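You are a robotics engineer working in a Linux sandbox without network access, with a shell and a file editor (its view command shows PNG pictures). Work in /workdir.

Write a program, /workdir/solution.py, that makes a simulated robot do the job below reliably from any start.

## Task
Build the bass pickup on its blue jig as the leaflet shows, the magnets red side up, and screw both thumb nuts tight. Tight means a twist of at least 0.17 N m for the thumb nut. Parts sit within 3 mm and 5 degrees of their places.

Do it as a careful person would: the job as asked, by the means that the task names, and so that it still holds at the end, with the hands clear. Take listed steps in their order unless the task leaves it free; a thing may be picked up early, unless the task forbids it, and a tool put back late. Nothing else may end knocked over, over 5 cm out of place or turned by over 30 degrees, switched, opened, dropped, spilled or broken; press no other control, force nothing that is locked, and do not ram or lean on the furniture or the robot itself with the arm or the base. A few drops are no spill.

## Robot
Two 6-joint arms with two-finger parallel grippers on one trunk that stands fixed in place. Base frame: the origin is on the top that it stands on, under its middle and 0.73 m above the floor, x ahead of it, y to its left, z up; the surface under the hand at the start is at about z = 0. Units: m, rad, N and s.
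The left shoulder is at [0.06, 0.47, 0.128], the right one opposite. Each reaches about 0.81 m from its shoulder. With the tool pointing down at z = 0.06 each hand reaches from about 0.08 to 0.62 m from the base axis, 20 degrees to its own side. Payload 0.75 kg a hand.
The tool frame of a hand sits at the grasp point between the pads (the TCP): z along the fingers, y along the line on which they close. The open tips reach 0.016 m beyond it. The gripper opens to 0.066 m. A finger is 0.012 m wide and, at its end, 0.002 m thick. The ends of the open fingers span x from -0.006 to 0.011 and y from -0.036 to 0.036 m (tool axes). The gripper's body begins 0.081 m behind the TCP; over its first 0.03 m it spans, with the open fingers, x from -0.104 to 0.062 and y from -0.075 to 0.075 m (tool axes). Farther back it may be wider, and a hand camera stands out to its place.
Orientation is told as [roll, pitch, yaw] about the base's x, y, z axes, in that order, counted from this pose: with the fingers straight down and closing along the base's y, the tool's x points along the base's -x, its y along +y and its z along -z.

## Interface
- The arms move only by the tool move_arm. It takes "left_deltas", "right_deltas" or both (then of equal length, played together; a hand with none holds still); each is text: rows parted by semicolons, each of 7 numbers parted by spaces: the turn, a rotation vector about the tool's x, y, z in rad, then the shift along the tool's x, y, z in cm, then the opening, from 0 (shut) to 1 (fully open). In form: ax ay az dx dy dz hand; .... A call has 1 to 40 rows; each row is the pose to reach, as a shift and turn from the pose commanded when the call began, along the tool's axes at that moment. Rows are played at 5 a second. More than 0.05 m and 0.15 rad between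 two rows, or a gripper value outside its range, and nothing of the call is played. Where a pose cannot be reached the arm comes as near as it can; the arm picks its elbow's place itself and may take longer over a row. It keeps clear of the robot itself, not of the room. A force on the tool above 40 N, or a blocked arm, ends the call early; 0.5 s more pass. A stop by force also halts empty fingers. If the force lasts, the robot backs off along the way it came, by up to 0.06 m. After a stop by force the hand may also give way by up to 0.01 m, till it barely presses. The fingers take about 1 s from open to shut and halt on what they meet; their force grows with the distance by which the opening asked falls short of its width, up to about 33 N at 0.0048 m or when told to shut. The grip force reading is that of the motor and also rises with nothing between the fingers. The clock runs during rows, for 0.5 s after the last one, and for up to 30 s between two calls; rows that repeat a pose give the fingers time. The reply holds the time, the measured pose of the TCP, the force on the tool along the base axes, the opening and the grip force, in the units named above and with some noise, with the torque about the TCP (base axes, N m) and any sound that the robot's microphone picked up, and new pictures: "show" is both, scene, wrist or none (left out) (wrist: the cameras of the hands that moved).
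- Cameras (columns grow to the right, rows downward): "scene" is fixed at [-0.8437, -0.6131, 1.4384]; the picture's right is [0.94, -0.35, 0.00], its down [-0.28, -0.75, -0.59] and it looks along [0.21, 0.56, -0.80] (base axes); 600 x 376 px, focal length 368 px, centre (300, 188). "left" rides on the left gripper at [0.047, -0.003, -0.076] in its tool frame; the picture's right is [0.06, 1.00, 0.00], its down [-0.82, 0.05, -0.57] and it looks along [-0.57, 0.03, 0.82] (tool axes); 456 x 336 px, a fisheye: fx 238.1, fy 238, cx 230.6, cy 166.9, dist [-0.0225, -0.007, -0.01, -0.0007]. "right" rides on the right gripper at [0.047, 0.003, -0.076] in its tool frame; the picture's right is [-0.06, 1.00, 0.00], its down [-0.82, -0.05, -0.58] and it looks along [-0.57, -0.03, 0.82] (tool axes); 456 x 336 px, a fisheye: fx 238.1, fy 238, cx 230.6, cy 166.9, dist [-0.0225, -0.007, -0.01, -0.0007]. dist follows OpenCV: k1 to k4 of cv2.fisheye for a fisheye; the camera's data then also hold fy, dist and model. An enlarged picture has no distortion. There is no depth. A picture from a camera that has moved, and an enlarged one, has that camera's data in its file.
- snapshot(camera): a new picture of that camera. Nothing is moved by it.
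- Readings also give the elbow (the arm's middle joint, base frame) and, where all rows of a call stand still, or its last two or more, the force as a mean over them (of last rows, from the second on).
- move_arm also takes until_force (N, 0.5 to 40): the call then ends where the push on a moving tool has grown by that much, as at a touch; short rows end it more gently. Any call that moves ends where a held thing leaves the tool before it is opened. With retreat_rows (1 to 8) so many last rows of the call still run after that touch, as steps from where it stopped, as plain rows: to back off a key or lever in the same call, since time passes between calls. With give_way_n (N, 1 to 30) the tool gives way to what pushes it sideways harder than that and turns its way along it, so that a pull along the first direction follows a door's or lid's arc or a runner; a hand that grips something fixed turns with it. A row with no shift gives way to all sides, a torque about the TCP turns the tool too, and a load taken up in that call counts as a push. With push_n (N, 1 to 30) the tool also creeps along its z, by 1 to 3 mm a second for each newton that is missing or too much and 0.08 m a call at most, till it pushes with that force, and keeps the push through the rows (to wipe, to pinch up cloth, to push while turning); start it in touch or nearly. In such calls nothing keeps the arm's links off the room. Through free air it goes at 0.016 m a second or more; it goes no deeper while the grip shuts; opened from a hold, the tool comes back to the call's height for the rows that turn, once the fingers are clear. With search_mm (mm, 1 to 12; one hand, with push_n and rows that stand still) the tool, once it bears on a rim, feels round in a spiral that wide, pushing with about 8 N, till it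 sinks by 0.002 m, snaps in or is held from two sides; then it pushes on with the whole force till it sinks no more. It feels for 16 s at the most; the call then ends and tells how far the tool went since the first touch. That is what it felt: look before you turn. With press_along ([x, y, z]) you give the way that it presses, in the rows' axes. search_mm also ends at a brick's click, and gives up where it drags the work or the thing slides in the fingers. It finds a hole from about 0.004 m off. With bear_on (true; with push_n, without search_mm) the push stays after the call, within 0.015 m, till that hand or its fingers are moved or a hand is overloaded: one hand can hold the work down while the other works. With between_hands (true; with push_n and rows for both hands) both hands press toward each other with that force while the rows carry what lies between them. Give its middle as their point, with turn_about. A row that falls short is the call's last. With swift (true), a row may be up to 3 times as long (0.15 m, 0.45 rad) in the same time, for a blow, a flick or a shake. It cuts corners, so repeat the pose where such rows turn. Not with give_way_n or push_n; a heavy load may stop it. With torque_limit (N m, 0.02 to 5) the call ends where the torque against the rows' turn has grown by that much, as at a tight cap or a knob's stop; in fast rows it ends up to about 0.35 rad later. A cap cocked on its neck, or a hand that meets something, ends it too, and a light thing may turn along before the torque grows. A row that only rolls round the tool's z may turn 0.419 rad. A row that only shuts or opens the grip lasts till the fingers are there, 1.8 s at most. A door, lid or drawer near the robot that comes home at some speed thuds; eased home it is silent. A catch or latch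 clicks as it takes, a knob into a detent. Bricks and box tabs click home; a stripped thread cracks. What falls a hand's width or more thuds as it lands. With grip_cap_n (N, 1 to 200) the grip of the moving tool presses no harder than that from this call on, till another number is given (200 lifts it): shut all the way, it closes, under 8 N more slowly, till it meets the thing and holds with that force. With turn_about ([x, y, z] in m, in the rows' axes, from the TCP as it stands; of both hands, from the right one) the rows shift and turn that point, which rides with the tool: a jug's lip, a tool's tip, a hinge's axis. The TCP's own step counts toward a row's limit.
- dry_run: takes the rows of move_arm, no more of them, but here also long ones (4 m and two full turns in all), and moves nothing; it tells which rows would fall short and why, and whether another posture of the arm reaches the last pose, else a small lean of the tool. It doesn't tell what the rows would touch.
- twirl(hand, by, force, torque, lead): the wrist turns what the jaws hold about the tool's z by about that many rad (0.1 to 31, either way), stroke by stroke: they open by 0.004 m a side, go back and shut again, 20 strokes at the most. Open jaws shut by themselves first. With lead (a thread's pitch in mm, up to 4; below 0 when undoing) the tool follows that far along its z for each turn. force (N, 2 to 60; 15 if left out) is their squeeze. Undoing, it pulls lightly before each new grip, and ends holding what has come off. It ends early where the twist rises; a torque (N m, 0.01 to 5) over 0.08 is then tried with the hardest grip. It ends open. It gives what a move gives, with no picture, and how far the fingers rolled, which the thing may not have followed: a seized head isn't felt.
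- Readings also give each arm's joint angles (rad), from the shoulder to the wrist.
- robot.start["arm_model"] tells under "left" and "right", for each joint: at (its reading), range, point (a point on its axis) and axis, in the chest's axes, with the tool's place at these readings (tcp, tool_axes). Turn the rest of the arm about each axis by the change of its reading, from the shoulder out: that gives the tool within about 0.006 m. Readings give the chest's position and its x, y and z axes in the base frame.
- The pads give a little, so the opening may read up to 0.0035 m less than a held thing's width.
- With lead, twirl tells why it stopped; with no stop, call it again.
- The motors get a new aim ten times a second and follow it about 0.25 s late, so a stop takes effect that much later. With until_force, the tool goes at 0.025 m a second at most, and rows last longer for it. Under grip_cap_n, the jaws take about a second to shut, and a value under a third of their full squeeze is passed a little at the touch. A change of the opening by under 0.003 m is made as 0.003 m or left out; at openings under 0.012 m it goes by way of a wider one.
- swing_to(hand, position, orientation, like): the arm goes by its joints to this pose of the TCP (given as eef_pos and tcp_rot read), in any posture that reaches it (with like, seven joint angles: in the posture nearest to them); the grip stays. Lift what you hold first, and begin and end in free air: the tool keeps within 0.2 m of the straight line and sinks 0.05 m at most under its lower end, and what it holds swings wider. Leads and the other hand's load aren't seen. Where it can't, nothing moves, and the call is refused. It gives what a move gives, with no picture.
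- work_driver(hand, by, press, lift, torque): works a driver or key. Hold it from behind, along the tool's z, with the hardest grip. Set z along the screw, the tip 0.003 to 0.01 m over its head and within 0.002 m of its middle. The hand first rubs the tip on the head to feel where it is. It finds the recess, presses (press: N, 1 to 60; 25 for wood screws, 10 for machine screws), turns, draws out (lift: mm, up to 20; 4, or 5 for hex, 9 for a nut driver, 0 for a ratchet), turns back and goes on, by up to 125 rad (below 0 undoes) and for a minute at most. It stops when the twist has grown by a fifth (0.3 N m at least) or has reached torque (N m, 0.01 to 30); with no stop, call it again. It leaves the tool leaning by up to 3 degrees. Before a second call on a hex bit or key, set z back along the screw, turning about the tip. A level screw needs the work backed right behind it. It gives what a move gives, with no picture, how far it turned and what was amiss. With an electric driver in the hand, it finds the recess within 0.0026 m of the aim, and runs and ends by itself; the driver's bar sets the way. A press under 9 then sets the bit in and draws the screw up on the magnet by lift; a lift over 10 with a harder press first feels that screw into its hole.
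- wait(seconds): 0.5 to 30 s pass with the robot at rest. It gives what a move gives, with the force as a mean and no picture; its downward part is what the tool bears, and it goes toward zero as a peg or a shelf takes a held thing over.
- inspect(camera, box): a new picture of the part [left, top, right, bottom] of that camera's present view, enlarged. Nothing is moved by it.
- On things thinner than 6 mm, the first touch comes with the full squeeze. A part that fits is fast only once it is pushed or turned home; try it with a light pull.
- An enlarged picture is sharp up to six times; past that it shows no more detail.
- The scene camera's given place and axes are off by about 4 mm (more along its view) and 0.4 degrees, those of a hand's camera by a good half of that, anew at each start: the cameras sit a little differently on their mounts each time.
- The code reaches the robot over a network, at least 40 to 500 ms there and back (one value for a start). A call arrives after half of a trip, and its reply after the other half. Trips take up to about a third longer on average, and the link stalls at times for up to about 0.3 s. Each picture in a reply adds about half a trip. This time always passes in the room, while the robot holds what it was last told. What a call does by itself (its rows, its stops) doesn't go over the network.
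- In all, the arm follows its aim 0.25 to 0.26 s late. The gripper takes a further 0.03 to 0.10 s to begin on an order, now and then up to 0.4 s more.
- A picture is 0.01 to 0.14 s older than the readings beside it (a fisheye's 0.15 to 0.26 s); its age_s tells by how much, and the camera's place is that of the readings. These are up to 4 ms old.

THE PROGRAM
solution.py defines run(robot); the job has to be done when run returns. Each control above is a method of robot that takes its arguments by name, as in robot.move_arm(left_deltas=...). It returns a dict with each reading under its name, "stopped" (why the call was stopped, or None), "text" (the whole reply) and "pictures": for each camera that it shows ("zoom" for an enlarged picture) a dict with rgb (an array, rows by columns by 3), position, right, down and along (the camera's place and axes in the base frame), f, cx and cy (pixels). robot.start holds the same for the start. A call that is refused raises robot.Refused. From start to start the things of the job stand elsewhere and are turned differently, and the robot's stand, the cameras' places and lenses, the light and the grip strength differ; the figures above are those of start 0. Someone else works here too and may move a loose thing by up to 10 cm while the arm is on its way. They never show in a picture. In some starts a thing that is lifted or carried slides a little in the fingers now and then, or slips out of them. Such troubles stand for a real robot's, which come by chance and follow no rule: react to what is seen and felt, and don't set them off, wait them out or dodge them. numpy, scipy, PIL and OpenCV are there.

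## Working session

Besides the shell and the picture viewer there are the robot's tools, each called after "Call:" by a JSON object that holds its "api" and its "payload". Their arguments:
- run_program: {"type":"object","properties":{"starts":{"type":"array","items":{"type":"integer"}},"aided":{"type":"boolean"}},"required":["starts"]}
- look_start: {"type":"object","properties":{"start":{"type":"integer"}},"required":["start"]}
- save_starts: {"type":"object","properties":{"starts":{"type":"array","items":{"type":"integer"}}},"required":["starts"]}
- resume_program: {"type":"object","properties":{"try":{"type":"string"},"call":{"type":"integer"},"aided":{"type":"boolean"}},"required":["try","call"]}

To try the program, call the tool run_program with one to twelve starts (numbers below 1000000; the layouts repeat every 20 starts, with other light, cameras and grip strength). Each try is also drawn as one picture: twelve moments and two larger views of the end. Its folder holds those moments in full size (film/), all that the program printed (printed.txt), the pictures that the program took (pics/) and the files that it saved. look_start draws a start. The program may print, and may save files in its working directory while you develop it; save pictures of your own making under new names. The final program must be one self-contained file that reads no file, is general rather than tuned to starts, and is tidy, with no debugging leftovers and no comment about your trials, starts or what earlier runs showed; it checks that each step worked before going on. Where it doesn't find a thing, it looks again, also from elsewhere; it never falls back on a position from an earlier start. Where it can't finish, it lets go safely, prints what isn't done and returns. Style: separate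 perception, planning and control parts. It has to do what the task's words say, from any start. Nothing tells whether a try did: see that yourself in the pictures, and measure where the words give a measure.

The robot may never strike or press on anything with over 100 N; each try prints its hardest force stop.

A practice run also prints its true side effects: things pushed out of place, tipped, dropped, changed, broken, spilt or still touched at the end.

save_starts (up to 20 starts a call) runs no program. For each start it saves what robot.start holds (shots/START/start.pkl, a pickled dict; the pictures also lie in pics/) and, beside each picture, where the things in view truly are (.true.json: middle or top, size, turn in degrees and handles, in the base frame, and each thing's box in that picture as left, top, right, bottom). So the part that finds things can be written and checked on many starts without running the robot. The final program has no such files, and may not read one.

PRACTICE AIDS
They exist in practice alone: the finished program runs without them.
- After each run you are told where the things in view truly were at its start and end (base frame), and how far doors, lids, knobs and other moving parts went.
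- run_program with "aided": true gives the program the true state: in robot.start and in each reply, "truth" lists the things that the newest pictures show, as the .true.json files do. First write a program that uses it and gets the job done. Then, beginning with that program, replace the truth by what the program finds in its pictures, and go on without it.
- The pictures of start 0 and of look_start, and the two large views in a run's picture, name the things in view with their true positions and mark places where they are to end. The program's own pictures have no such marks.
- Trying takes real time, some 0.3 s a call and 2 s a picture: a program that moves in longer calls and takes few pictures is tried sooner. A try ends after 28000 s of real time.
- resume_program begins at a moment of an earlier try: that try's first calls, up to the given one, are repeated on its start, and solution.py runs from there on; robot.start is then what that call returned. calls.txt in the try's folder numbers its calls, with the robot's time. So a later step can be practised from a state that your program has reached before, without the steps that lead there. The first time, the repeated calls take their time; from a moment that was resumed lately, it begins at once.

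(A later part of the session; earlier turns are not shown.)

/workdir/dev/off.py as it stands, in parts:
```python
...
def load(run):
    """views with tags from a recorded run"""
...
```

```bash
cd /workdir; cat src/50_arm.py src/60_scout.py
```

```text
# ======================================================================================
# Control
# ======================================================================================

class Arm:
    """Moves one soft arm to true poses, working against the friction in its joints.

    A joint comes to rest anywhere in a band around its aim, and slips by some millirad once it
    is pulled beyond that band. So each move leads the joints by their friction.
    """

    LAG = np.array([6.0, 11.5, 7.0, 2.5, 2.5, 4.0]) * 1e-3          # how far a moving joint trails, rad
    LEAST_SLIP = np.array([1.5, 2.0, 2.0, 2.5, 2.5, 2.5]) * 1e-3    # the shortest step that it makes
    SCATTER = np.array([1.2, 1.5, 1.5, 1.2, 1.4, 1.5]) * 1e-3       # by how much a step goes astray
    MOST_BIAS = 0.06
    SHOULDER = np.eye(6)[1]
    FULL_WIDTH = 0.066

    def __init__(self, robot, side):
        self.robot, self.side = robot, side
        self.linkage = Linkage(robot.start, side)
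        self.lens = Lens(robot.start["pictures"][side])
        self.opening = 1.0
        self.read(robot.start)
        self.rebase()

    def read(self, reply):
        """Joins the coarse angle readings with the fine position reading."""
        side = self.side
        rotation = Rotation.from_euler("xyz", reply[side + "_tcp_rot"]).as_matrix() @ TOOL_DOWN
        rough = np.array(reply[side + "_joint angles"])[Linkage.JOINTS]
        m, jacobian = self.linkage.forward(rough)
        miss = np.r_[reply[side + "_eef_pos"] - m[:3, 3], rotvec_of(pose(rotation) @ inverse(m))]
        weighted = jacobian.T * np.repeat([225.0, 1.0], 3)
        self.q = rough + np.linalg.solve(weighted @ jacobian + np.eye(6), weighted @ miss)
        self.width = reply[side + "_gripper_width"]
        self.reply = reply

    @property
    def tool(self):
        return self.linkage.true_tool(self.q)

    def photograph(self, box=None):
        """A picture from the hand camera, enlarged to the box if one is given."""
        if box is None:
            picture = self.robot.snapshot(camera=self.side)["pictures"][self.side]
        else:
            picture = self.robot.inspect(camera=self.side, box=[int(edge) for edge in box])["pictures"]["zoom"]
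        return View(picture, self.linkage, self.q.copy(), self.width)

    def look_at(self, points, margin):
        """An enlarged picture of these points and a margin around them."""
        seen = carry(inverse(self.linkage.true_camera(self.q)), points)
        pixels = self.lens.pixels(seen)
        half = np.maximum(np.ptp(pixels, axis=0) / 2 + margin * self.lens.focal / np.linalg.norm(seen, axis=1).mean(), 30)
        middle = np.clip((pixels.min(axis=0) + pixels.max(axis=0)) / 2, 0, self.lens.size)
        return self.photograph(np.r_[np.maximum(middle - half, 0), np.minimum(middle + half, self.lens.size)])

    def _command_for(self, q):
        return self.linkage.forward(q - self.linkage.droop(q) - self.bias)[0]

    def rebase(self):
        """Takes the present posture for the one commanded."""
        self.bias = np.zeros(6)
        self.aim = self.q.copy()
        self.sent = self._command_for(self.q)

    def play(self, path, width=None, free=False, **options):
        """Sends joint postures as rows; tells whether they were played to the end.

        free: the arm touches nothing, so that where it ends shows how the motors' aim has drifted.
        """
        if width is not None:
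            self.opening = float(np.clip(width / self.FULL_WIDTH, 0, 1))
        before = expected = self.q
        lead_in = int(np.abs(path[0] - self.aim).max() / 0.15 + gap(self.sent, self._command_for(path[0])) / 0.045)
        path = list(np.linspace(self.aim, path[0], lead_in + 2)[1:-1]) + list(path)
        for q in path:
            expected = np.clip(expected, q - self.LAG, q + self.LAG)
        while len(path):
            turned = np.abs(np.array(path[:40]) - self.aim)[:, [0, 3, 4, 5]].sum(axis=1)
            count = max(1, int(np.argmax(np.r_[turned > 2.8, True])))
            part, path = path[:count], path[count:]
            steps = [difference(self.sent, self._command_for(q)) for q in part]
            rows = "; ".join(" ".join("%.5f" % v for v in (*step[3:], *step[:3] * 100, self.opening)) for step in steps)
            self.read(self.robot.move_arm(**{self.side + "_deltas": rows}, **options))
            self.aim, self.sent = np.array(part[-1]), self._command_for(part[-1])
            if self.reply["stopped"] or any("out of reach" in key for key in self.reply):
                say("   STOP", str(self.reply["stopped"]).replace("; the commanded pose is now the measured one", "").replace("stopped in ", ""), [k for k in self.reply if "reach" in k])  # dev
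                self.rebase()
                return False
        if free:
            self._learn_drift(self.q - before, expected - before)
        return True

    def _learn_drift(self, moved, expected):
        surprise = moved - expected
        pulled, slipped = np.abs(expected) > 1e-3, np.abs(moved) > np.maximum(1.3e-3, 0.3 * np.minimum(np.abs(expected), 0.01))
        drift = 0.6 * surprise * (pulled | slipped) + np.sign(surprise) * (1e-3 * (pulled > slipped) + 0.5 * self.LAG * (slipped > pulled))
        drift = np.clip(self.bias + drift, -self.MOST_BIAS, self.MOST_BIAS) - self.bias
        self.bias += drift
        self.aim += drift

    def _spaced(self, postures, step):
        """Postures along the given ones, at most a step apart, easing in and out."""
        dense = np.vstack([np.linspace(a, b, 8, endpoint=False) for a, b in zip(postures, postures[1:])] + [postures[-1]])
        tools = [self.linkage.forward(q)[0] for q in dense]
        effort = np.cumsum([0] + [max(gap(a, b) / step, np.linalg.norm(difference(a, b)[3:]) / 0.12, 1e-9)
                                  for a, b in zip(tools, tools[1:])])
        count = int(np.ceil(effort[-1])) + 1
        pace = np.minimum(1.0, 0.5 * np.minimum(np.arange(count) + 1, count - np.arange(count)))
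        marks = np.cumsum(pace) / pace.sum() * effort[-1]
        return [np.array([np.interp(mark, effort, dense[:, j]) for j in range(6)]) for mark in marks]

    def follow(self, postures, step, width=None, **options):
        """Goes through the postures, leading each joint by its friction."""
        path = self._spaced([self.q] + list(postures), step)
        way, led = np.zeros(6), []
        for before, q in zip([self.q] + path, path):
            way = np.where(np.abs(q - before) > 3e-4, np.sign(q - before), way)
            led.append(q + way * self.LAG)
        return self.play(led + [led[-1], path[-1]], width, **options)

    def straight(self, target, step=0.012, width=None, **options):
        """Takes the tool along a straight line to the target."""
        start = self.tool
        swing = difference(start, target)[3:]
        postures = [self.linkage.joints_for(pose((start @ turn(share * swing))[:3, :3], place))
                    for count in [2 + int(gap(start, target) / 0.02)]
                    for share, place in zip(np.linspace(0, 1, count), np.linspace(start[:3, 3], target[:3, 3], count))][1:]
        return all(q is not None for q in postures) and self.follow(postures, step, width, **options)

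    def settle(self, target, point, aside, height, yaw=0.012, rounds=8):
        """Nudges joints till a point that rides with the tool is within the tolerances of its place."""
        tolerances = np.array([aside, aside, height, 0.018, 0.018, yaw])
        for remaining in range(rounds, -1, -1):
            tool = self.tool
            miss = np.r_[carry(target, point) - carry(tool, point), rotvec_of(target @ inverse(tool))] / tolerances
            there = np.hypot(*miss[:2]) < 1 and (np.abs(miss[2:]) < (1, 1.5, 1.5, 1)).all()
            if there or not remaining:
                break
            slopes = self.linkage.forward(self.q)[1]
            slopes[:3] += np.cross(slopes[3:].T, tool[:3, :3] @ point).T
            need = self._best_slip(slopes / tolerances[:, None], miss)
            before, way = self.q.copy(), np.sign(need)
            if not self.play([before + need + way * self.LAG] * 3 + [before + need], free=True):
                return False
            SLIPS.append((need, self.bias.copy(), self.q - before))  # dev
        say("   settle", rounds - remaining, there, miss * tolerances * 1e3)  # dev
        return there

    def _best_slip(self, slopes, wanted):
        """Steps for the few joints that make good the most of a miss, given that each step goes astray."""
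        def option(joints):
            steps = np.zeros(6)
            steps[joints] = np.linalg.lstsq(slopes[:, joints], wanted, rcond=1e-3)[0]
            steps = np.sign(steps) * np.maximum(np.abs(steps), self.LEAST_SLIP)
            return np.sum((slopes @ steps - wanted) ** 2) + np.sum((slopes * self.SCATTER)[:, joints] ** 2), steps

        subsets = (list(joints) for size in range(1, 7) for joints in itertools.combinations(range(6), size))
        return min(map(option, subsets), key=lambda pair: pair[0])[1]

    def shoulder_turn(self, height):
        """The turn of the shoulder alone that raises the tool by this height."""
        return self.SHOULDER * height / self.linkage.forward(self.q)[1][2, 1]

    def dip(self, depth):
        """Lowers the tool a little by the shoulder alone, which leaves the other joints where they stick."""
        start, step = self.q.copy(), self.shoulder_turn(-depth)
        lead = self.SHOULDER * self.LAG * np.sign(step)
        return self.play([start + lead + share * step for share in (0.2, 0.4, 0.6, 0.8, 1, 1)] + [start + step])

    def feel_in(self, down, radius, push):
        """Lets the arm bear down and feel round for the hole, then eases it."""
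        along = [float(v) for v in down @ self.tool[:3, :3]]
        unstopped = self.play([self.aim] * 2, push_n=push, search_mm=radius / MM, press_along=along)
        say("   felt", [np.array(v) * 1e3 for k, v in self.reply.items() if "first touch" in k], np.array(self.reply[self.side + "_ft_force"]), self.width * 1e3)  # dev
        if unstopped:
            self.ease()

    def ease(self):
        """Ends a push that has stayed after its call, by sending the arm to where it is."""
        self.rebase()
        angles = Rotation.from_matrix(self.sent[:3, :3] @ TOOL_DOWN).as_euler("xyz")
        try:
            self.read(self.robot.swing_to(hand=self.side, position=self.sent[:3, 3].tolist(), orientation=angles.tolist(),
                                          like=list(self.reply[self.side + "_joint angles"])))
            say("   eased", (self.q - self.aim) * 1e3, self.reply["stopped"])  # dev
        except self.robot.Refused as refusal:
            say("   REFUSED", str(refusal))  # dev
            self.play([self.q + self.shoulder_turn(12 * MM)] * 2)
            self.rebase()

    def relax(self):
        """Stops pressing on whatever holds the arm up."""
        self.play([self.q] * 2)

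    def roll(self, angle, step, **options):
        """Turns the hand alone about the fingers' axis; tells whether it got through."""
        for share in np.array_split(np.full(1 + int(abs(angle) / step), np.sign(angle)), 1 + int(abs(angle) / 6.0)):
            part = angle * len(share) / (1 + int(abs(angle) / step))
            rows = "; ".join("0 0 %.5f 0 0 0 %.5f" % (a, self.opening) for a in np.linspace(0, part, len(share) + 1)[1:])
            self.read(self.robot.move_arm(**{self.side + "_deltas": rows}, **options))
            if self.reply["stopped"]:
                return False
            self.aim[5] += part * self.linkage.signs[5]
            self.sent = self.sent @ rot_z(part)
        return True

    def grip(self, width):
        """Opens or shuts the fingers with the arm at rest."""
        self.play([self.aim] * 2, width)

    def holds(self, width):
        return width - 4.5 * MM < self.width < width + 2 * MM


class Crew:
    """Both arms. Only one at a time works over the bench; the other waits at its side."""

    def __init__(self, robot):
        self.arms = {arm.linkage: arm for arm in (Arm(robot, "left"), Arm(robot, "right"))}
        self.bench = Bench()
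        self.planner = Planner(self.bench, list(self.arms))
        self.out = set(self.arms.values())

    def arm_for(self, place):
        return min(self.arms.values(), key=lambda arm: np.linalg.norm(arm.linkage.shoulder - place))

    def park(self, arm):
        if arm in self.out:
            rest = shift(*arm.linkage.shoulder[:2] * (1, 0.85) + (0.24, 0), 0.2) @ pose(TOOL_DOWN)
            self._go(arm, arm.linkage.joints_for(rest), arm.FULL_WIDTH, None)
            self.out.remove(arm)

    def travel(self, arm, q, width=None, load=None):
        """Takes the arm to a posture, over everything that stands about."""
        for other in self.out - {arm}:
            self.park(other)
        self.out.add(arm)
        return q is not None and self._go(arm, q, width, load)

    def _go(self, arm, q, width, load):
        route = self.planner.route(arm.linkage, arm.q, q, load)
        if width is not None and width > arm.width + 3 * MM and len(route) > 1 and arm.tool[2, 3] < self.bench.safe_height():
            arm.follow(route[:1], 0.035)
            route = route[1:]
        return arm.follow(route, 0.035, width, free=True)


# ======================================================================================
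# Finding things with the hand cameras
# ======================================================================================

class Failure(Exception):
    """The job cannot go on."""


class Scout:
    """Calibrates the arms and keeps the bench's list of things up to date."""

    SURVEY_BOX = (130, 0, 330, 170)
    FINGER_BOX = (150, 100, 310, 240)
    # Views for the calibration: distance, and yaw and pitch of the left hand (the right one mirrors it).
    LANDMARK_VIEWS = ((0.2, 0, 0.3), (0.21, 1.3, 0), (0.26, -0.6, -0.3), (0.18, -1.57, 0), (0.26, -1.57, 0.35), (0.2, -2.9, 0))
    JIG_VIEWS = ((0.22, -2.6, 0), (0.2, -1.57, -0.15), (0.22, -0.6, -0.3))
    SURE = 0.38

    def __init__(self, crew):
        self.crew, self.bench, self.planner = crew, crew.bench, crew.planner
        self.refuted = []

    # ---- calibration ----

    def calibrate(self):
        """Each arm views its fingers, a flat landmark on its side and the jig from several postures."""
        calibration = Calibration(list(self.crew.arms))
        for arm, landmark in zip(self.crew.arms.values(), (FRAME, HOLDER)):
            self._view_landmark(calibration, arm, landmark, self.LANDMARK_VIEWS)
            view = arm.photograph(self.FINGER_BOX)
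            calibration.add(view, acquire(view, fingers(view.width), view.tool, 8 * MM))
            self._view_landmark(calibration, arm, JIG, self.JIG_VIEWS)
        jig = calibration.places[JIG]
        self.bench.jig = jig if jig[0, 1] > 0 else jig @ rot_z(np.pi)
        self.bench.fixed = [Thing(HOLDER, calibration.places[HOLDER])]
        say("calibrated", [(s.name, m[:3, 3] * 1e3) for s, m in calibration.places.items()], [k.errors * 1e3 for k in self.crew.arms])  # dev

    def _view_landmark(self, calibration, arm, shape, stances):
        """Adds the views to the calibration; starts over if they do not agree, as when the thing was moved."""
        side = np.sign(arm.linkage.shoulder[1])
        for attempt in range(4):
            kept = len(calibration.records)
            known = shape in calibration.places
            if not known and not self._spot_landmark(calibration, arm, shape, attempt):
                continue
            for distance, yaw, pitch in stances:
                m = calibration.places[shape]
                if self.crew.travel(arm, self.planner.viewpoint(arm.linkage, m[:3, 3], distance, side * yaw, pitch), 0.04):
                    view = arm.look_at(carry(m, shape.corners), 22 * MM)
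                    found = self._fit_landmark(view, shape, m)
                    say(" landmark", shape.name, round(found.score, 2), difference(m, found.pose) * 1e3); show(view, found)  # dev
                    if found.score > 0.3:
                        calibration.add(view, found)
                        calibration.solve()
            if calibration.agreeing(kept) > len(stances) / 2:
                return
            del calibration.records[kept:]
            if not known:
                del calibration.places[shape]
        raise Failure("the %s was not found" % shape.name)

    def _spot_landmark(self, calibration, arm, shape, attempt):
        """Finds a landmark roughly, in one wide picture."""
        side = np.sign(arm.linkage.shoulder[1])
        x, y = ((0.3, 0.0), (0.36, 0.06), (0.26, -0.06), (0.33, 0.12))[attempt]
        target = np.array([x, side * (y + (0.06 if shape is JIG else 0.21)), BOARD_TOP])
        self.crew.travel(arm, self.planner.viewpoint(arm.linkage, target, 0.29, 0, row=85), 0.04)
        view = arm.photograph((100, 0, 360, 190))
        foot = np.r_[0, 0, TOPS[shape] + shape.lowest(np.eye(4))]
        rough = search([view], shape, target * (1, 1, 0) + foot - (0.12, 0.14, 0), target * (1, 1, 0) + foot + (0.12, 0.14, 0), 4)
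        found = max((self._fit_landmark(view, shape, level(s.pose)) for s in rough), key=lambda s: s.score, default=None)
        say(" spot", shape.name, [round(s.score, 2) for s in rough], found.score, found.pose[:3, 3] * 1e3); show(view, found)  # dev
        if found is None or found.score < 0.3:
            return False
        calibration.places[shape] = raised(level(found.pose), TOPS[shape] - found.pose[2, 3])
        return True

    @staticmethod
    def _fit_landmark(view, shape, m):
        """Fits a level landmark, trying several distances since the camera's height is not yet known."""
        starts = [shift(*share * (view.eye - m[:3, 3])) @ m for share in (0, -0.05, 0.05)]
        spread = np.r_[[0.02] * 3, [0.02 if shape is JIG else 0.1] * 3]
        return max((acquire(view, shape, start, 35 * MM, 0.14, spread=spread) for start in starts), key=lambda s: s.score)

    # ---- surveys ----

    def _views_of(self, stations, distance):
        """A picture from each station: a point on the board and the yaw to look at it with."""
        views = []
        for target, yaw in stations:
            target = np.r_[target, BOARD_TOP]
            nearest = self.crew.arm_for(target)
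            for arm in sorted(self.crew.arms.values(), key=lambda arm: arm is not nearest):
                if self.crew.travel(arm, self.planner.viewpoint(arm.linkage, target, distance, yaw, row=85), arm.FULL_WIDTH):
                    views.append(arm.photograph(self.SURVEY_BOX))
                    break
        return views

    def survey(self, shapes, stagger=0.0, height=21 * MM):
        """Looks over the whole bench for the parts of these shapes that are not accounted for."""
        x, y = self.bench.jig[:2, 3]
        columns = y + stagger + np.array([-0.35, -0.19, -0.03, 0.13, 0.29])
        stations = []
        for side in (columns[columns < 0], columns[columns >= 0][::-1]):
            facing = -np.sign(side[0]) * 3.0
            rows = [(x + dx + stagger / 3, column) for k, column in enumerate(side) for dx in (-0.08, 0.07)[::(-1) ** k]]
            stations += [(target, 0.0) for target in rows] + [(target, facing) for target in rows[::-1]]
        views = self._views_of(stations, 0.29)
        self._take_stock(views, shapes, np.array([0.08, y - 0.47, 0]), np.array([x + 0.2, y + 0.42, height]))
        if not self.bench.free_spots:
            self.bench.free_spots = free_spots(views, self.bench.jig)

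    def search_around(self, shape, place, span, height=21 * MM):
        """Looks for a part near a place, from all round."""
        side = -np.sign(self.crew.arm_for(place).linkage.shoulder[1])
        views = self._views_of([(place[:2], side * yaw) for yaw in (-1.4, 0, 1.5, 3.0)], 0.15 + 1.2 * span)
        self._take_stock(views, [shape], np.r_[place[:2] - span, 0], np.r_[place[:2] + span, height])

    def _take_stock(self, views, shapes, low, high):
        for shape in shapes:
            for lies in [[lie] for lie in shape.lies] if shape is POLE else [shape.lies]:
                missing = (sum(seat.shape is shape and seat not in self.bench.built for seat in SEATS)
                           - sum(part.shape is shape for part in self.bench.loose))
                if missing > 0 and views:
                    self._add_best(views, shape, lies, missing, low, high)

    def _add_best(self, views, shape, lies, missing, low, high):
        for view in views:
            view.others = self.bench.things()
        sightings = search(views, shape, low, high, missing + 5, lies)
        for found in sightings:
            found.score -= 0.2 * sum(other.shape is shape and np.linalg.norm(other.middle - found.middle) < 6 * MM for other in self.refuted)
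        say(" stock", shape.name, [(round(s.score, 2), *np.round(s.middle * 1e3).astype(int).tolist()) for s in sightings[:missing + 2]])  # dev
        for found in sorted(sightings, key=lambda found: -found.score):
            if missing and found.score > self.SURE and self.bench.elbowroom(found) > -2.5 * MM:
                found.pose = self.bench.grounded(shape, shape.squared(right_way_up(views, found).pose, 8 * DEG))
                self.bench.loose.append(found)
                missing -= 1

    def forget(self, part):
        self.bench.loose.remove(part)
        self.refuted.append(part)

    # ---- close looks ----

    def sight_part(self, arm, part, m):
        """A loose part as the hand sees it from close by, or None if it is not there."""
        shape = part.shape
        view = arm.look_at(carry(m, shape.corners), 8 * MM)
        view.others = self.bench.things(but=part)
        swing = 0.0 if shape.is_round and abs(m[2, 2]) > 0.9 else 0.07
        found = acquire(view, shape, m, 7 * MM, swing, spread=spread_at(m, 6 * MM, 3 * MM, 0.08, 0.1), blur=3.0)
        flat = shape.squared(found.pose)
        if flat is not found.pose:
            found = fit([view], shape, flat, spread_at(flat, 2 * MM, 2 * MM, 0.006, 0.05), 0.6 * MM)
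        if shape.doubles:
            found = right_way_up([view], found)
        say("  sight", shape.name, round(found.score, 2), found.count, difference(m, found.pose) * 1e3); show(view, found)  # dev
        return found if found.score > 0.3 and found.count > 20 else None

    def sight_stack(self, view, seat, jig, screens, span):
        """The jig's pose, judged by the part that guides this seat."""
        shape, offset = (JIG, np.eye(4)) if seat.guide is None else (seat.guide.shape, seat.guide.offset)
        view.others = self.bench.stack(jig, but=[seat.guide]) + screens
        spread = spread_at(jig, span, span / 2, 0.005, 0.015)
        found = acquire(view, shape, jig @ offset, span, spread=spread)
        say("  stack", shape.name, round(found.score, 2), found.count, difference(jig @ offset, found.pose) * 1e3)  # dev
        self.last = found  # dev
        return found.pose @ inverse(offset) if found.score > 0.2 else jig

    def sight_held(self, view, shape, held, span):
        """The pose of the part in the hand, in the tool's frame."""
        view.others = []
        m = view.tool @ held
        spread = np.sqrt(np.r_[np.square([span, 0.5 * MM, span]) @ held[:3, :3] ** 2,
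                               np.square([0.03, 30 * span, 0.03]) @ held[:3, :3] ** 2])
        found = acquire(view, shape, m, span, 60 * span, view.tool[:3, 1], spread)
        say("  held", shape.name, round(found.score, 2), found.count, difference(m, found.pose) * 1e3)  # dev
        self.last_held = found  # dev
        return inverse(view.tool) @ found.pose if found.score > 0.2 else held

    def sight_fit(self, arm, seat, jig, held, span):
        """The held part and its seat in one picture, so that the arm's own errors drop out."""
        view = arm.look_at(np.vstack([carry(arm.tool @ held, seat.shape.corners), self._surroundings(seat, jig)]), 3 * MM + span)
        held = self.sight_held(view, seat.shape, held, span)
        jig = self.sight_stack(view, seat, jig, [Thing(seat.shape, view.tool @ held)], span)
        show(view, self.last, self.last_held)  # dev
        return jig, held

    @staticmethod
    def _surroundings(seat, jig):
        """What a picture has to show for the seat's guide to be found in it."""
        if seat.guide is None:
            return carry(jig, JIG.corners[JIG.corners[:, 0] * seat.offset[0, 3] >= 0])
        return carry(jig @ seat.offset, block(max(25 * MM, seat.shape.radius), 14 * MM, 0, -3 * MM))

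    def sight_seated(self, arm, seat, jig, offset):
        """The part that was let go at its seat, with its pose on the jig; None if it does not show there."""
        shape = seat.shape
        view = arm.look_at(np.vstack([carry(jig @ offset, shape.corners), self._surroundings(seat, jig)]), 6 * MM)
        jig = self.sight_stack(view, seat, jig, [Thing(shape, jig @ offset)], 3 * MM)
        m = jig @ offset
        view.others = self.bench.stack(jig)
        spread = spread_at(m, 0.6 * MM, 3 * MM, 0.03, 0.015)
        heights = np.arange(0, seat.entry + 2 * MM, 2 * MM)
        found = max((fit([view], shape, raised(m, height), spread, 1.2 * MM) for height in heights), key=Sighting.support)
        say("  seated", shape.name, round(found.score, 2), found.count, difference(m, found.pose) * 1e3); show(view, self.last, found)  # dev
        return replace(found, pose=inverse(jig) @ found.pose) if found.score > self.SURE else None
```

```bash
cd /workdir; cat src/70_job.py
```

```text
# ======================================================================================
# The job
# ======================================================================================

class Fitting:
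    """A held part on its way into its seat. Heights count from where it is to sit."""

    ABOVE = 2.2 * MM

    def __init__(self, arm, scout, move):
        self.arm, self.scout, self.move, self.seat = arm, scout, move, move.seat
        self.jig, self.held = scout.bench.jig, inverse(move.grasp.tool)
        self.offset = inverse(self.jig) @ move.place.pose
        self.look(5 * MM)

    def look(self, span):
        self.jig, self.held = self.scout.sight_fit(self.arm, self.seat, self.jig, self.held, span)

    def tool_at(self, height):
        return self.jig @ shift(z=height) @ self.offset @ inverse(self.held)

    def height(self):
        return (inverse(self.jig) @ self.arm.tool @ self.held)[2, 3] - self.offset[2, 3]

    def lowest_height(self):
        """The height at which the part is home or the fingers can follow no farther."""
        planned = self.move.place.drop + (self.offset @ self.move.grasp.tool)[2, 3]
        return max(self.seat.thread, planned - (self.offset @ inverse(self.held))[2, 3])

    def is_down(self):
        say("  in", self.height() * 1e3, self.lowest_height() * 1e3, difference(self.tool_at(self.height()), self.arm.tool) * 1e3)  # dev
        return self.height() < self.lowest_height() + 1.5 * MM

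    def has_entered(self):
        """Whether both of the part's ends are in their guides."""
        slope = (inverse(self.jig) @ self.arm.tool @ self.held)[2, 0]
        return self.height() + abs(slope) * 0.8 * self.seat.shape.radius < self.seat.entry - 2 * MM

    def line_up(self):
        """Brings the part just above its guide, so that the shoulder alone can lower it in."""
        arm, shape = self.arm, self.seat.shape
        arm.straight(self.tool_at(self.seat.entry + self.ABOVE + 1 * MM), 5 * MM, free=self.height() > self.seat.entry)
        self.look(1.5 * MM)
        q = arm.linkage.joints_for(self.tool_at(self.seat.entry))
        if q is not None:
            foot = carry(self.held, (0, 0, shape.lowest(np.eye(4))))
            above = arm.linkage.true_tool(q + arm.shoulder_turn(self.ABOVE))
            arm.settle(above, foot, 0.6 * MM, 1.2 * MM, 0.3 * MM / shape.radius, 6)

    def lower(self):
        """Lowers the part, feeling for the way where it is held up; tells whether it went in."""
        arm = self.arm
        if gap(arm.tool, self.tool_at(self.height())) > 4 * MM:
            return False
        arm.dip(self.height() - max(self.lowest_height() - 2 * MM, self.seat.entry - 5 * MM))
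        for _ in range(6):
            before = self.height()
            if not self.is_down():
                arm.straight(raised(arm.tool, -12 * MM), 4 * MM)
            if not self.is_down() and self.height() > before - 7 * MM:
                arm.feel_in(-self.jig[:3, 2], 3 * MM, 5)
                if not self.is_down():
                    self.look(5 * MM)
                    if not self.has_entered() or self.height() > before - 1 * MM:
                        return False
            if self.is_down():
                return True
        return False


class Builder:
    """Fills the seats one by one, checking each step and trying anew where one fails."""

    ATTEMPTS = 10

    def __init__(self, robot):
        self.robot = robot
        self.crew = Crew(robot)
        self.bench, self.planner = self.crew.bench, self.crew.planner
        self.scout = Scout(self.crew)

    def prepare(self):
        self.scout.calibrate()
        self.scout.survey([FRAME, COVER, PLATE, COIL, MAGNET, NUT, POLE])

    def fill(self, seat):
        for attempt in range(self.ATTEMPTS):
            self.planner.unrest = 0.15 * attempt
            part, move = self._next_move(seat, attempt)
            say("MOVE", seat.shape.name, attempt, part.middle * 1e3, describe(self, move))  # dev
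            arm = self.crew.arms[move.linkage]
            if not self._pick(arm, part, move):
                continue
            if move.seat is None:
                self._set_down(arm, part.shape, move)
            elif self._build_in(arm, move):
                self.bench.built.append(seat)
                return
        raise Failure("the %s did not go in" % seat.shape.name)

    def _next_move(self, seat, attempt):
        """The handiest loose part for the seat and its move; the bench is searched while there is none."""
        place = carry(self.bench.jig, seat.offset[:3, 3])
        for stagger in (0.05, -0.05, 0.0, None):
            parts = [part for part in self.bench.loose if part.shape is seat.shape]
            parts.sort(key=lambda part: turns_needed(part.shape, part.pose) + np.linalg.norm(part.middle - place))
            for part in parts:
                move = self.planner.plan(part, seat)
                if move:
                    return part, move
                self.scout.forget(part)
            if stagger is not None:
                self.scout.survey([seat.shape], stagger, self.bench.safe_height())
        raise Failure("no %s was found where a hand can take it" % seat.shape.name)

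    # ---- taking and putting down ----

    def _pick(self, arm, part, move):
        """Looks at the part from close by, takes it and lifts it."""
        shape, grasp, m = part.shape, move.grasp, move.pick.pose
        standoff = arm.linkage.joints_for(m @ grasp.tool @ shift(z=-STANDOFF))
        if not self.crew.travel(arm, standoff, move.pick.opening):
            return False
        found = self.scout.sight_part(arm, part, m)
        if found is None:
            self.scout.forget(part)
            self.scout.search_around(shape, part.middle, 0.11)
            return False
        part.pose = self.bench.grounded(shape, found.pose)
        change = difference(m, part.pose)
        if np.linalg.norm(change[:3]) > 6 * MM or np.linalg.norm(change[3:]) > 8 * DEG:
            return False
        target = found.pose @ grasp.tool
        yaw = 0.1 if shape.is_round else 0.02
        above = target @ shift(z=-7 * MM)
        arm.straight(above, free=True)
        arm.settle(above, FINGERTIP, 1.2 * MM, 2 * MM, yaw, 4)
        arm.straight(target, 5 * MM)
        arm.settle(target, FINGERTIP, 0.9 * MM, 0.6 * MM, yaw, 5)
        if gap(arm.tool @ shift(*FINGERTIP), target @ shift(*FINGERTIP)) < 2.5 * MM:
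            arm.grip(0)
            say("  gripped", arm.width * 1e3, arm.reply[arm.side + "_grip_force"], difference(target, arm.tool) * 1e3)  # dev
            if arm.holds(grasp.width):
                self.bench.loose.remove(part)
                arm.straight(raised(arm.tool, self.bench.lift_for(part)), 7 * MM)
                return self._still_holds(arm, shape, grasp)
            arm.grip(move.pick.opening)
        arm.straight(target @ shift(z=-STANDOFF))
        return False

    def _still_holds(self, arm, shape, grasp):
        """Whether the part is still in the hand; if not, it is looked for below."""
        if arm.holds(grasp.width):
            return True
        say("  LOST", arm.width * 1e3)  # dev
        self.scout.search_around(shape, carry(arm.tool, FINGERTIP), 0.11, self.bench.safe_height())
        return False

    def _carry(self, arm, shape, grasp, tool):
        for _ in range(3):
            arrived = self.crew.travel(arm, arm.linkage.joints_for(tool), load=Thing(shape, inverse(grasp.tool)))
            if not self._still_holds(arm, shape, grasp):
                return False
            if arrived:
                break
        return True

    def _let_go(self, arm, opening):
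        arm.relax()
        arm.grip(opening)
        arm.straight(arm.tool @ shift(z=-STANDOFF), 7 * MM)

    def _set_down(self, arm, shape, move):
        """Stands the held part on a free spot."""
        m, grasp = move.place.pose, move.grasp
        if not self._carry(arm, shape, grasp, raised(m @ grasp.tool, 12 * MM)):
            return
        held = inverse(grasp.tool)
        held = self.scout.sight_held(arm.look_at(carry(arm.tool @ held, shape.corners), 8 * MM), shape, held, 5 * MM)
        above = raised(m @ inverse(held), 4 * MM)
        arm.straight(above, 5 * MM, free=True)
        arm.settle(above, held[:3, 3], 3 * MM, 1.5 * MM, 0.1, 3)
        for _ in range(4):
            height = arm.tool[2, 3]
            arm.dip(2.5 * MM)
            if height - arm.tool[2, 3] < 1.2 * MM:
                break
        say("  set down", (arm.tool @ held)[:3, 3] * 1e3, m[:3, 3] * 1e3)  # dev
        self.bench.loose.append(Thing(shape, self.bench.grounded(shape, shape.squared(arm.tool @ held))))
        self._let_go(arm, move.place.opening)

    # ---- building in ----

    def _build_in(self, arm, move):
        """Carries the held part to its seat, sets it in and checks that it sits there."""
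        seat, grasp = move.seat, move.grasp
        if not self._carry(arm, seat.shape, grasp, raised(move.place.pose @ grasp.tool, seat.entry + HOVER)):
            return False
        fitting = Fitting(arm, self.scout, move)
        for _ in range(6):
            fitting.line_up()
            if not self._still_holds(arm, seat.shape, grasp):
                return False
            if fitting.lower():
                break
        else:
            arm.straight(raised(arm.tool, seat.entry + HOVER - fitting.height()), 5 * MM)
            self._set_down(arm, seat.shape, replace(move, place=move.pick))
            return False
        if seat.shape is NUT:
            return self._screw_on(arm, move, fitting)
        self._let_go(arm, move.place.opening)
        return self._sits(arm, seat, fitting.jig, fitting.offset)

    def _sits(self, arm, seat, jig, offset):
        """Whether the part sits in its seat; if not, it is put on the list of loose parts."""
        place = carry(jig, offset[:3, 3])
        for yaw in (0.0, 1.57, -1.57, None):
            found = self.scout.sight_seated(arm, seat, jig, offset)
            if found:
                off = difference(offset, found.pose)
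                if np.hypot(*off[:2]) < 2.5 * MM and off[2] < 1.5 * MM and np.linalg.norm(off[3:]) < 3 * DEG:
                    return True
            if yaw is not None:
                self.crew.travel(arm, self.planner.viewpoint(arm.linkage, place, 0.15, yaw), arm.FULL_WIDTH)
        if found:
            self.bench.loose.append(Thing(seat.shape, self.bench.jig @ found.pose))
        else:
            self.scout.search_around(seat.shape, place, 0.06, self.bench.safe_height())
        return False

    def _screw_on(self, arm, move, fitting):
        raise Failure("nut")

    def finish(self):
        for arm in self.crew.arms.values():
            self.crew.park(arm)


def run(robot):
    builder = Builder(robot)
    try:
        builder.prepare()
        for seat in SEATS:
            builder.fill(seat)
    except Failure as failure:
        print("Not finished:", failure)
    builder.finish()
```

```bash
cd /workdir; ls runs | tail -12; for r in runs/017* runs/018* runs/019*; do echo == $r; tail -25 $r/dev.txt | cut -c1-330; done; cat runs/020_start5/calls.txt | tail -5; ls runs/020_start5
```

```text
014_start6
014_start7
015_start5
015_start7
015_start8
016_start5
016_start7
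016_start8
017_start5
018_start5
019_start5
020_start5
== runs/017_start5
== runs/018_start5
[489 1009s]   stack jig 0.97 29 [0.1 -0.3 -0.1 -0.1 -0.3 -1.6]
[495 1018s]    settle 6 False [2.5 -1.0 5.9 -6.2 -5.4 4.6]
[496 1020s]   in 19.50 0.00 [0.0 2.3 -0.1 11.2 -2.0 2.5]
[496 1020s]   in 19.50 0.00 [0.0 2.3 -0.1 11.2 -2.0 2.5]
[497 1021s]    STOP row 1 (left hand): the held thing left the tool ()
[497 1021s]    felt () [0.7 0.1 1.4] 0.00
[497 1021s]   in 32.86 0.00 [-4.6 -0.9 0.0 50.1 -8.0 -5.4]
[498 1021s]   held thumb nut 0.28 24 [-0.0 -0.0 0.4 -5.2 44.0 0.1]
[498 1021s]   stack jig 0.71 55 [-1.0 -0.9 -0.6 0.4 -0.1 12.5]
[500 1024s]   held thumb nut 0.61 23 [0.5 -1.4 1.1 -5.1 -26.7 0.9]
[500 1024s]   stack jig 0.90 33 [-0.1 0.3 -0.0 1.6 -0.2 -0.6]
[500 1024s]    settle 0 True [0.1 -0.0 -0.4 -18.8 15.2 -2.7]
[500 1024s]   LOST 0.00
[508 1039s]  stock thumb nut ((0.35 313 184 13) (0.30 248 197 10) (0.29 388 206 12))
[508 1039s] MOVE thumb nut 1 [198.2 -27.6 25.0] (right SPOT cost 0.24 lean 0.00 0.00 open 37.60 drop 0.00 [258.5 27.2 46.0])
[512 1052s]   sight thumb nut 0.68 74 [-0.3 1.1 -2.7 0.4 0.2 0.1]
[513 1054s]    settle 0 True [0.4 -0.1 1.4 1.1 -4.9 1.7]
[514 1056s]    settle 0 True [-0.0 -0.1 0.3 2.3 0.8 2.5]
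[515 1057s]   gripped 22.60 30.00 [0.0 0.1 0.2 2.6 -0.0 2.4]
[518 1062s]   held thumb nut 0.64 61 [-0.4 -0.1 1.0 -2.4 -9.9 0.0]
[520 1065s]    settle 1 True [-1.0 0.1 0.6 1.6 -0.8 3.5]
[521 1067s]   set down [259.5 26.7 40.7] [258.5 27.2 38.0]
[524 1072s] FAILURE the thumb nut did not go in
[524 1072s] === STATE 15
[526 1078s] real 639 s, cpu 5 s, 257 MB
== runs/019_start5
[440 863s]   stack jig 0.90 42 [-0.4 -0.0 -1.0 0.1 -0.6 0.7]
[442 865s]   held thumb nut 0.74 59 [0.0 -0.0 0.1 -4.2 -0.5 -0.0]
[442 865s]   stack jig 0.97 23 [-0.1 0.2 0.2 -0.3 1.2 1.6]
[444 868s]    settle 2 True [-0.3 0.5 -0.7 1.9 1.4 -1.1]
[445 871s]   in 12.20 5.50 [-0.3 0.3 -0.0 -6.7 0.4 -1.8]
[445 871s]   in 12.20 5.50 [-0.3 0.3 -0.0 -6.7 0.4 -1.8]
[446 889s]    felt ([0.3 0.3 -1.5]) [-7.6 0.6 6.9] 22.70
[447 890s]    STOP row 2 (left hand): the force on the tool changed by as much as was asked; the commanded pose now lies on the row's line, as far along as the tool got ()
[447 890s]   in 4.19 5.50 [-0.2 0.2 -0.0 9.1 13.6 35.7]
[448 890s] NUT 0.62 [-0.3 0.1 5.7 -1.0 -2.4 0.0] tool 4.19 [-0.2 0.2 -0.0 9.1 13.6 35.7] q6 1.45 ({'centre': [0.32, 0.095, 0.072], 'yaw': 63.0, 'tilt': 0, 'foot_top_z': [0.059, 0.085]})
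[449 909s] twirl 6.28 (fingers rolled: 6.283 strokes: 3) 35.90 [-30.0 0.0 20.0]
[450 909s] NUT 0.66 [-0.1 0.0 4.9 3.0 -3.1 -0.0] tool 1.57 [-1.4 1.4 0.0 -26.5 10.1 -3119.6] q6 -1.68 ({'centre': [0.32, 0.095, 0.071], 'yaw': 63.0, 'tilt': 0, 'foot_top_z': [0.058, 0.084]})
[451 958s] twirl 12.56 (fingers rolled: 12.566 strokes: 5) 35.90 [-60.0 -10.0 20.0]
[452 958s] NUT 0.67 [0.0 -0.0 3.2 12.7 -4.3 0.0] tool -2.52 [-1.7 2.3 -0.0 36.4 10.3 3115.0] q6 -1.64 ({'centre': [0.32, 0.095, 0.069], 'yaw': 66.0, 'tilt': 0, 'foot_top_z': [0.056, 0.082]})
[453 1051s] twirl 20 (fingers rolled: 16.755 strokes: 7) 65.80 [10.0 -10.0 -20.0]
[454 1051s] NUT 0.72 [-0.2 -0.3 0.1 -6.4 7.4 -0.0] tool -1.76 [-1.2 -2.1 0.0 -13.0 10.6 -2123.6] q6 -2.68 ({'centre': [0.32, 0.095, 0.067], 'yaw': 140.0, 'tilt': 0, 'foot_top_z': [0.054, 0.08]})
[455 1104s] twirl 20 (fingers rolled: 5.655 strokes: 4 stopped: it turns too hard, or the strokes slip, at about 0.18 N m) 65.80 [-10.0 -10.0 -10.0]
[456 1104s] NUT 0.65 [-0.2 0.1 -0.0 -1.3 -4.3 -0.0] tool -2.97 [-0.1 0.3 0.0 20.3 -22.7 2938.8] q6 -1.45 ({'centre': [0.32, 0.095, 0.066], 'yaw': 28.0, 'tilt': 0, 'foot_top_z': [0.053, 0.079]})
[457 1107s] retreat miss [-0.7 0.0 2.6 4.3 0.1 2.7]
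[458 1107s] NUT 0.67 [-0.0 0.1 0.4 0.2 -17.7 0.0] tool 24.43 [0.4 0.8 -0.0 20.8 -16.4 2941.6] q6 -1.46 ({'centre': [0.32, 0.095, 0.066], 'yaw': 28.0, 'tilt': 0, 'foot_top_z': [0.053, 0.079]})
[459 1108s] swing () [-0.1 0.2 0.0 -1.4 -0.1 0.0]
[460 1110s] miss [-0.3 -0.8 0.7 5.0 -0.5 -0.4]
[460 1110s] FAILURE end
[460 1110s] === STATE 15
[461 1116s] real 680 s, cpu 2 s, 120 MB
539 1044.7 s move_arm
540 1046.2 s move_arm
541 1049.5 s move_arm
542 1049.6 s inspect
543 1053.3 s move_arm
calls.txt
dev.txt
extra.pkl
film
film.png
log.pkl
o
pics
printed.txt
solution.py
states.pkl
```

```bash
cd /workdir; tail -22 runs/019_start5/solution.py | cut -c1-260; cd dev; cat > b.py <<'E'
import pickle
L=pickle.load(open('../runs/019_start5/log.pkl','rb'))
for n,k,r in L:
    if n=='twirl': print(k); print('\n'.join(l[:300] for l in r['text'].split('\n') if not l.startswith(('right_','chest','truth')))); print([ (x) for x in r.keys()]); print()
L=pickle.load(open('../runs/020_start5/log.pkl','rb'))
for n,k,r in L[-1:]:
    print(r['text'][:1500])
print([t for t in [r for n,k,r in L if r.get('truth')][-1]['truth']][:3])
E
python3 b.py | cut -c1-700
```

```text
    seat = move.seat
    def look():
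        view = arm.look_at(np.vstack([carry(fitting.jig @ shift(z=h) @ fitting.offset, NUT.corners) for h in (0, 0.014)]), 8 * MM)
        m = fitting.jig @ fitting.offset; view.others = self.bench.stack(fitting.jig)
        f = max((fit([view], NUT, raised(m, h * MM), spread_at(m, 0.8 * MM, 3 * MM, 0.03, 0.015), 1.2 * MM) for h in range(0, 18, 2)), key=Sighting.support)
        show(view, f)
        say('NUT', f.score, difference(m, f.pose) * 1e3, 'tool', fitting.height() * 1e3, difference(fitting.tool_at(fitting.height()), arm.tool) * 1e3, 'q6', arm.q[5], [{k: v for k, v in t.items() if k not in ('box', 'name', 'size')} for t in REC.truth if 'nut
    look()
    for by, torque in ((6.28, 0.25), (12.56, 0.25), (20, 0.25), (20, 0.25), (31, 0.25), (31, 0.25)):
        r = self.robot.twirl(hand=arm.side, by=by, lead=1.0, torque=torque, force=15)
        arm.read(r); say('twirl', by, _rep(r), arm.width * 1e3, np.array(r[arm.side + '_wrist_torque']) * 1e3)
        look()
        if r['stopped']: break
    def swing():
        c = arm._command_for(arm.q); t0 = arm.tool
        r = self.robot.swing_to(hand=arm.side, position=[float(v) for v in c[:3, 3]], orientation=[float(v) for v in Rotation.from_matrix(c[:3, :3] @ TOOL_DOWN).as_euler('xyz')], like=list(arm.reply[arm.side + '_joint angles']))
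        arm.read(r); arm.aim = arm.q.copy(); arm.sent = c; say('swing', _rep(r), difference(t0, arm.tool) * 1e3)
    arm.rebase(); arm.opening = arm.width / 0.066
    t = arm.tool @ shift(z=-STANDOFF); arm.straight(t, 7 * MM); say('retreat miss', difference(t, arm.tool) * 1e3); look()
    arm.rebase(); swing(); t = arm.tool @ shift(z=-0.02); arm.straight(t, 7 * MM); say('miss', difference(t, arm.tool) * 1e3)
    raise Failure('end')
Builder._screw_on = _nut
{'hand': 'left', 'by': 6.28, 'lead': 1.0, 'torque': 0.25, 'force': 15}
time: 909.4
left_eef_pos: [0.3231, 0.1021, 0.0883]
left_tcp_rot: [-0.016, -0.016, -2.625]
left_ft_force: [-0.5, 0.9, -1.0]
left_mean force: [-0.42, 0.22, -1.0]
left_wrist_torque: [-0.03, 0.0, 0.02]
left_gripper_width: 0.0359
left_grip_force: 0.0
left_joint angles: [0.944, 0.396, 0.0, 1.492, 0.014, 1.269, -1.684]
left_elbow: [0.16, 0.3318, 0.382]
fingers rolled: 6.283
strokes: 3
['stopped', 'text', 'time', 'left_eef_pos', 'left_tcp_rot', 'left_ft_force', 'left_mean force', 'left_wrist_torque', 'left_gripper_width', 'left_grip_force', 'left_joint angles', 'left_elbow', 'right_eef_pos', 'right_tcp_rot', 'right_ft_force', 'right_mean force', 'right_wrist_torque', 'right_gripper_width', 'right_grip_force', 'right_joint angles', 'right_elbow', 'chest position', 'chest axes', 'fingers rolled', 'strokes', 'truth', 'pictures']

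{'hand': 'left', 'by': 12.56, 'lead': 1.0, 'torque': 0.25, 'force': 15}
time: 958.4
left_eef_pos: [0.3229, 0.103, 0.0843]
left_tcp_rot: [-0.03, -0.021, -2.576]
left_ft_force: [-0.8, 1.2, -1.0]
left_mean force: [-0.97, 1.16, -1.53]
left_wrist_torque: [-0.06, -0.01, 0.02]
left_gripper_width: 0.0359
left_grip_force: 0.0
left_joint angles: [0.941, 0.407, 0.0, 1.491, 0.019, 1.274, -1.641]
left_elbow: [0.1621, 0.3298, 0.3799]
fingers rolled: 12.566
strokes: 5
['stopped', 'text', 'time', 'left_eef_pos', 'left_tcp_rot', 'left_ft_force', 'left_mean force', 'left_wrist_torque', 'left_gripper_width', 'left_grip_force', 'left_joint angles', 'left_elbow', 'right_eef_pos', 'right_tcp_rot', 'right_ft_force', 'right_mean force', 'right_wrist_torque', 'right_gripper_width', 'right_grip_force', 'right_joint angles', 'right_elbow', 'chest position', 'chest axes', 'fingers rolled', 'strokes', 'truth', 'pictures']

{'hand': 'left', 'by': 20, 'lead': 1.0, 'torque': 0.25, 'force': 15}
time: 1050.9
left_eef_pos: [0.3247, 0.0989, 0.085]
left_tcp_rot: [0.0, -0.023, 2.663]
left_ft_force: [-1.0, 2.1, -0.2]
left_mean force: [-1.24, 1.89, -0.27]
left_wrist_torque: [0.01, -0.01, -0.02]
left_gripper_width: 0.0658
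left_grip_force: 0.1
left_joint angles: [0.948, 0.414, 0.0, 1.477, 0.01, 1.271, -2.677]
left_elbow: [0.162, 0.328, 0.3791]
fingers rolled: 16.755
strokes: 7
['stopped', 'text', 'time', 'left_eef_pos', 'left_tcp_rot', 'left_ft_force', 'left_mean force', 'left_wrist_torque', 'left_gripper_width', 'left_grip_force', 'left_joint angles', 'left_elbow', 'right_eef_pos', 'right_tcp_rot', 'right_ft_force', 'right_mean force', 'right_wrist_torque', 'right_gripper_width', 'right_grip_force', 'right_joint angles', 'right_elbow', 'chest position', 'chest axes', 'fingers rolled', 'strokes', 'truth', 'pictures']

{'hand': 'left', 'by': 20, 'lead': 1.0, 'torque': 0.25, 'force': 15}
time: 1104.3
left_eef_pos: [0.3225, 0.1005, 0.0837]
left_tcp_rot: [-0.007, -0.009, -2.4]
left_ft_force: [-0.5, 0.5, 0.1]
left_mean force: [0.15, -0.02, 0.43]
left_wrist_torque: [-0.01, -0.01, -0.01]
left_gripper_width: 0.0658
left_grip_force: 0.2
left_joint angles: [0.949, 0.398, 0.0, 1.506, 0.01, 1.243, -1.454]
left_elbow: [0.1599, 0.3309, 0.3821]
fingers rolled: 5.655
strokes: 4
stopped: it turns too hard, or the strokes slip, at about 0.18 N m
['stopped', 'text', 'time', 'left_eef_pos', 'left_tcp_rot', 'left_ft_force', 'left_mean force', 'left_wrist_torque', 'left_gripper_width', 'left_grip_force', 'left_joint angles', 'left_elbow', 'right_eef_pos', 'right_tcp_rot', 'right_ft_force', 'right_mean force', 'right_wrist_torque', 'right_gripper_width', 'right_grip_force', 'right_joint angles', 'right_elbow', 'chest position', 'chest axes', 'fingers rolled', 'strokes', 'truth', 'pictures']

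time: 1053.3
left_eef_pos: [0.2941, 0.425, 0.1887]
left_tcp_rot: [0.077, 0.073, 0.077]
left_ft_force: [0.4, 0.3, 0.5]
left_wrist_torque: [0.03, 0.06, -0.04]
left_gripper_width: 0.0659
left_grip_force: 0.1
left_joint angles: [0.232, -0.328, 0.0, 2.046, -0.051, 1.517, 0.312]
left_elbow: [0.0212, 0.479, 0.4311]
right_eef_pos: [0.2958, -0.4081, 0.2029]
right_tcp_rot: [-0.07, 0.025, 0.003]
right_ft_force: [-0.2, 0.1, -0.4]
right_wrist_torque: [-0.01, -0.04, 0.0]
right_gripper_width: 0.0655
right_grip_force: 0.1
right_joint angles: [0.305, -0.347, 0.0, 2.012, -0.059, 1.522, 0.304]
right_elbow: [0.0159, -0.4842, 0.4299]
left joints allow a turn about the tool's z of: [3.316, -2.618]
chest position: [-0.0, 0.0001, 0.128]
chest axes: [[1.0, 0.0, 0.0], [0.0, 1.0, 0.0], [0.0, 0.0, 1.0]]
[{'name': 'baseplate', 'centre': [0.323, 0.044, 0.041], 'size': [0.14, 0.05, 0.002], 'yaw': -89.0, 'tilt': 0, 'foot_top_z': [0.04, 0.043]}, {'name': 'spacer frame', 'centre': [0.322, 0.044, 0.046], 'size': [0.14, 0.05, 0.008], 'yaw': -89.0, 'tilt': 0, 'foot_top_z': [0.042, 0.05]}, {'name': 'wound coil', 'centre': [0.334, 0.044, 0.056], 'size': [0.088, 0.022, 0.018], 'yaw': 91.0, 'tilt': 0, 'foot_top_z': [0.046, 0.065]}]
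```

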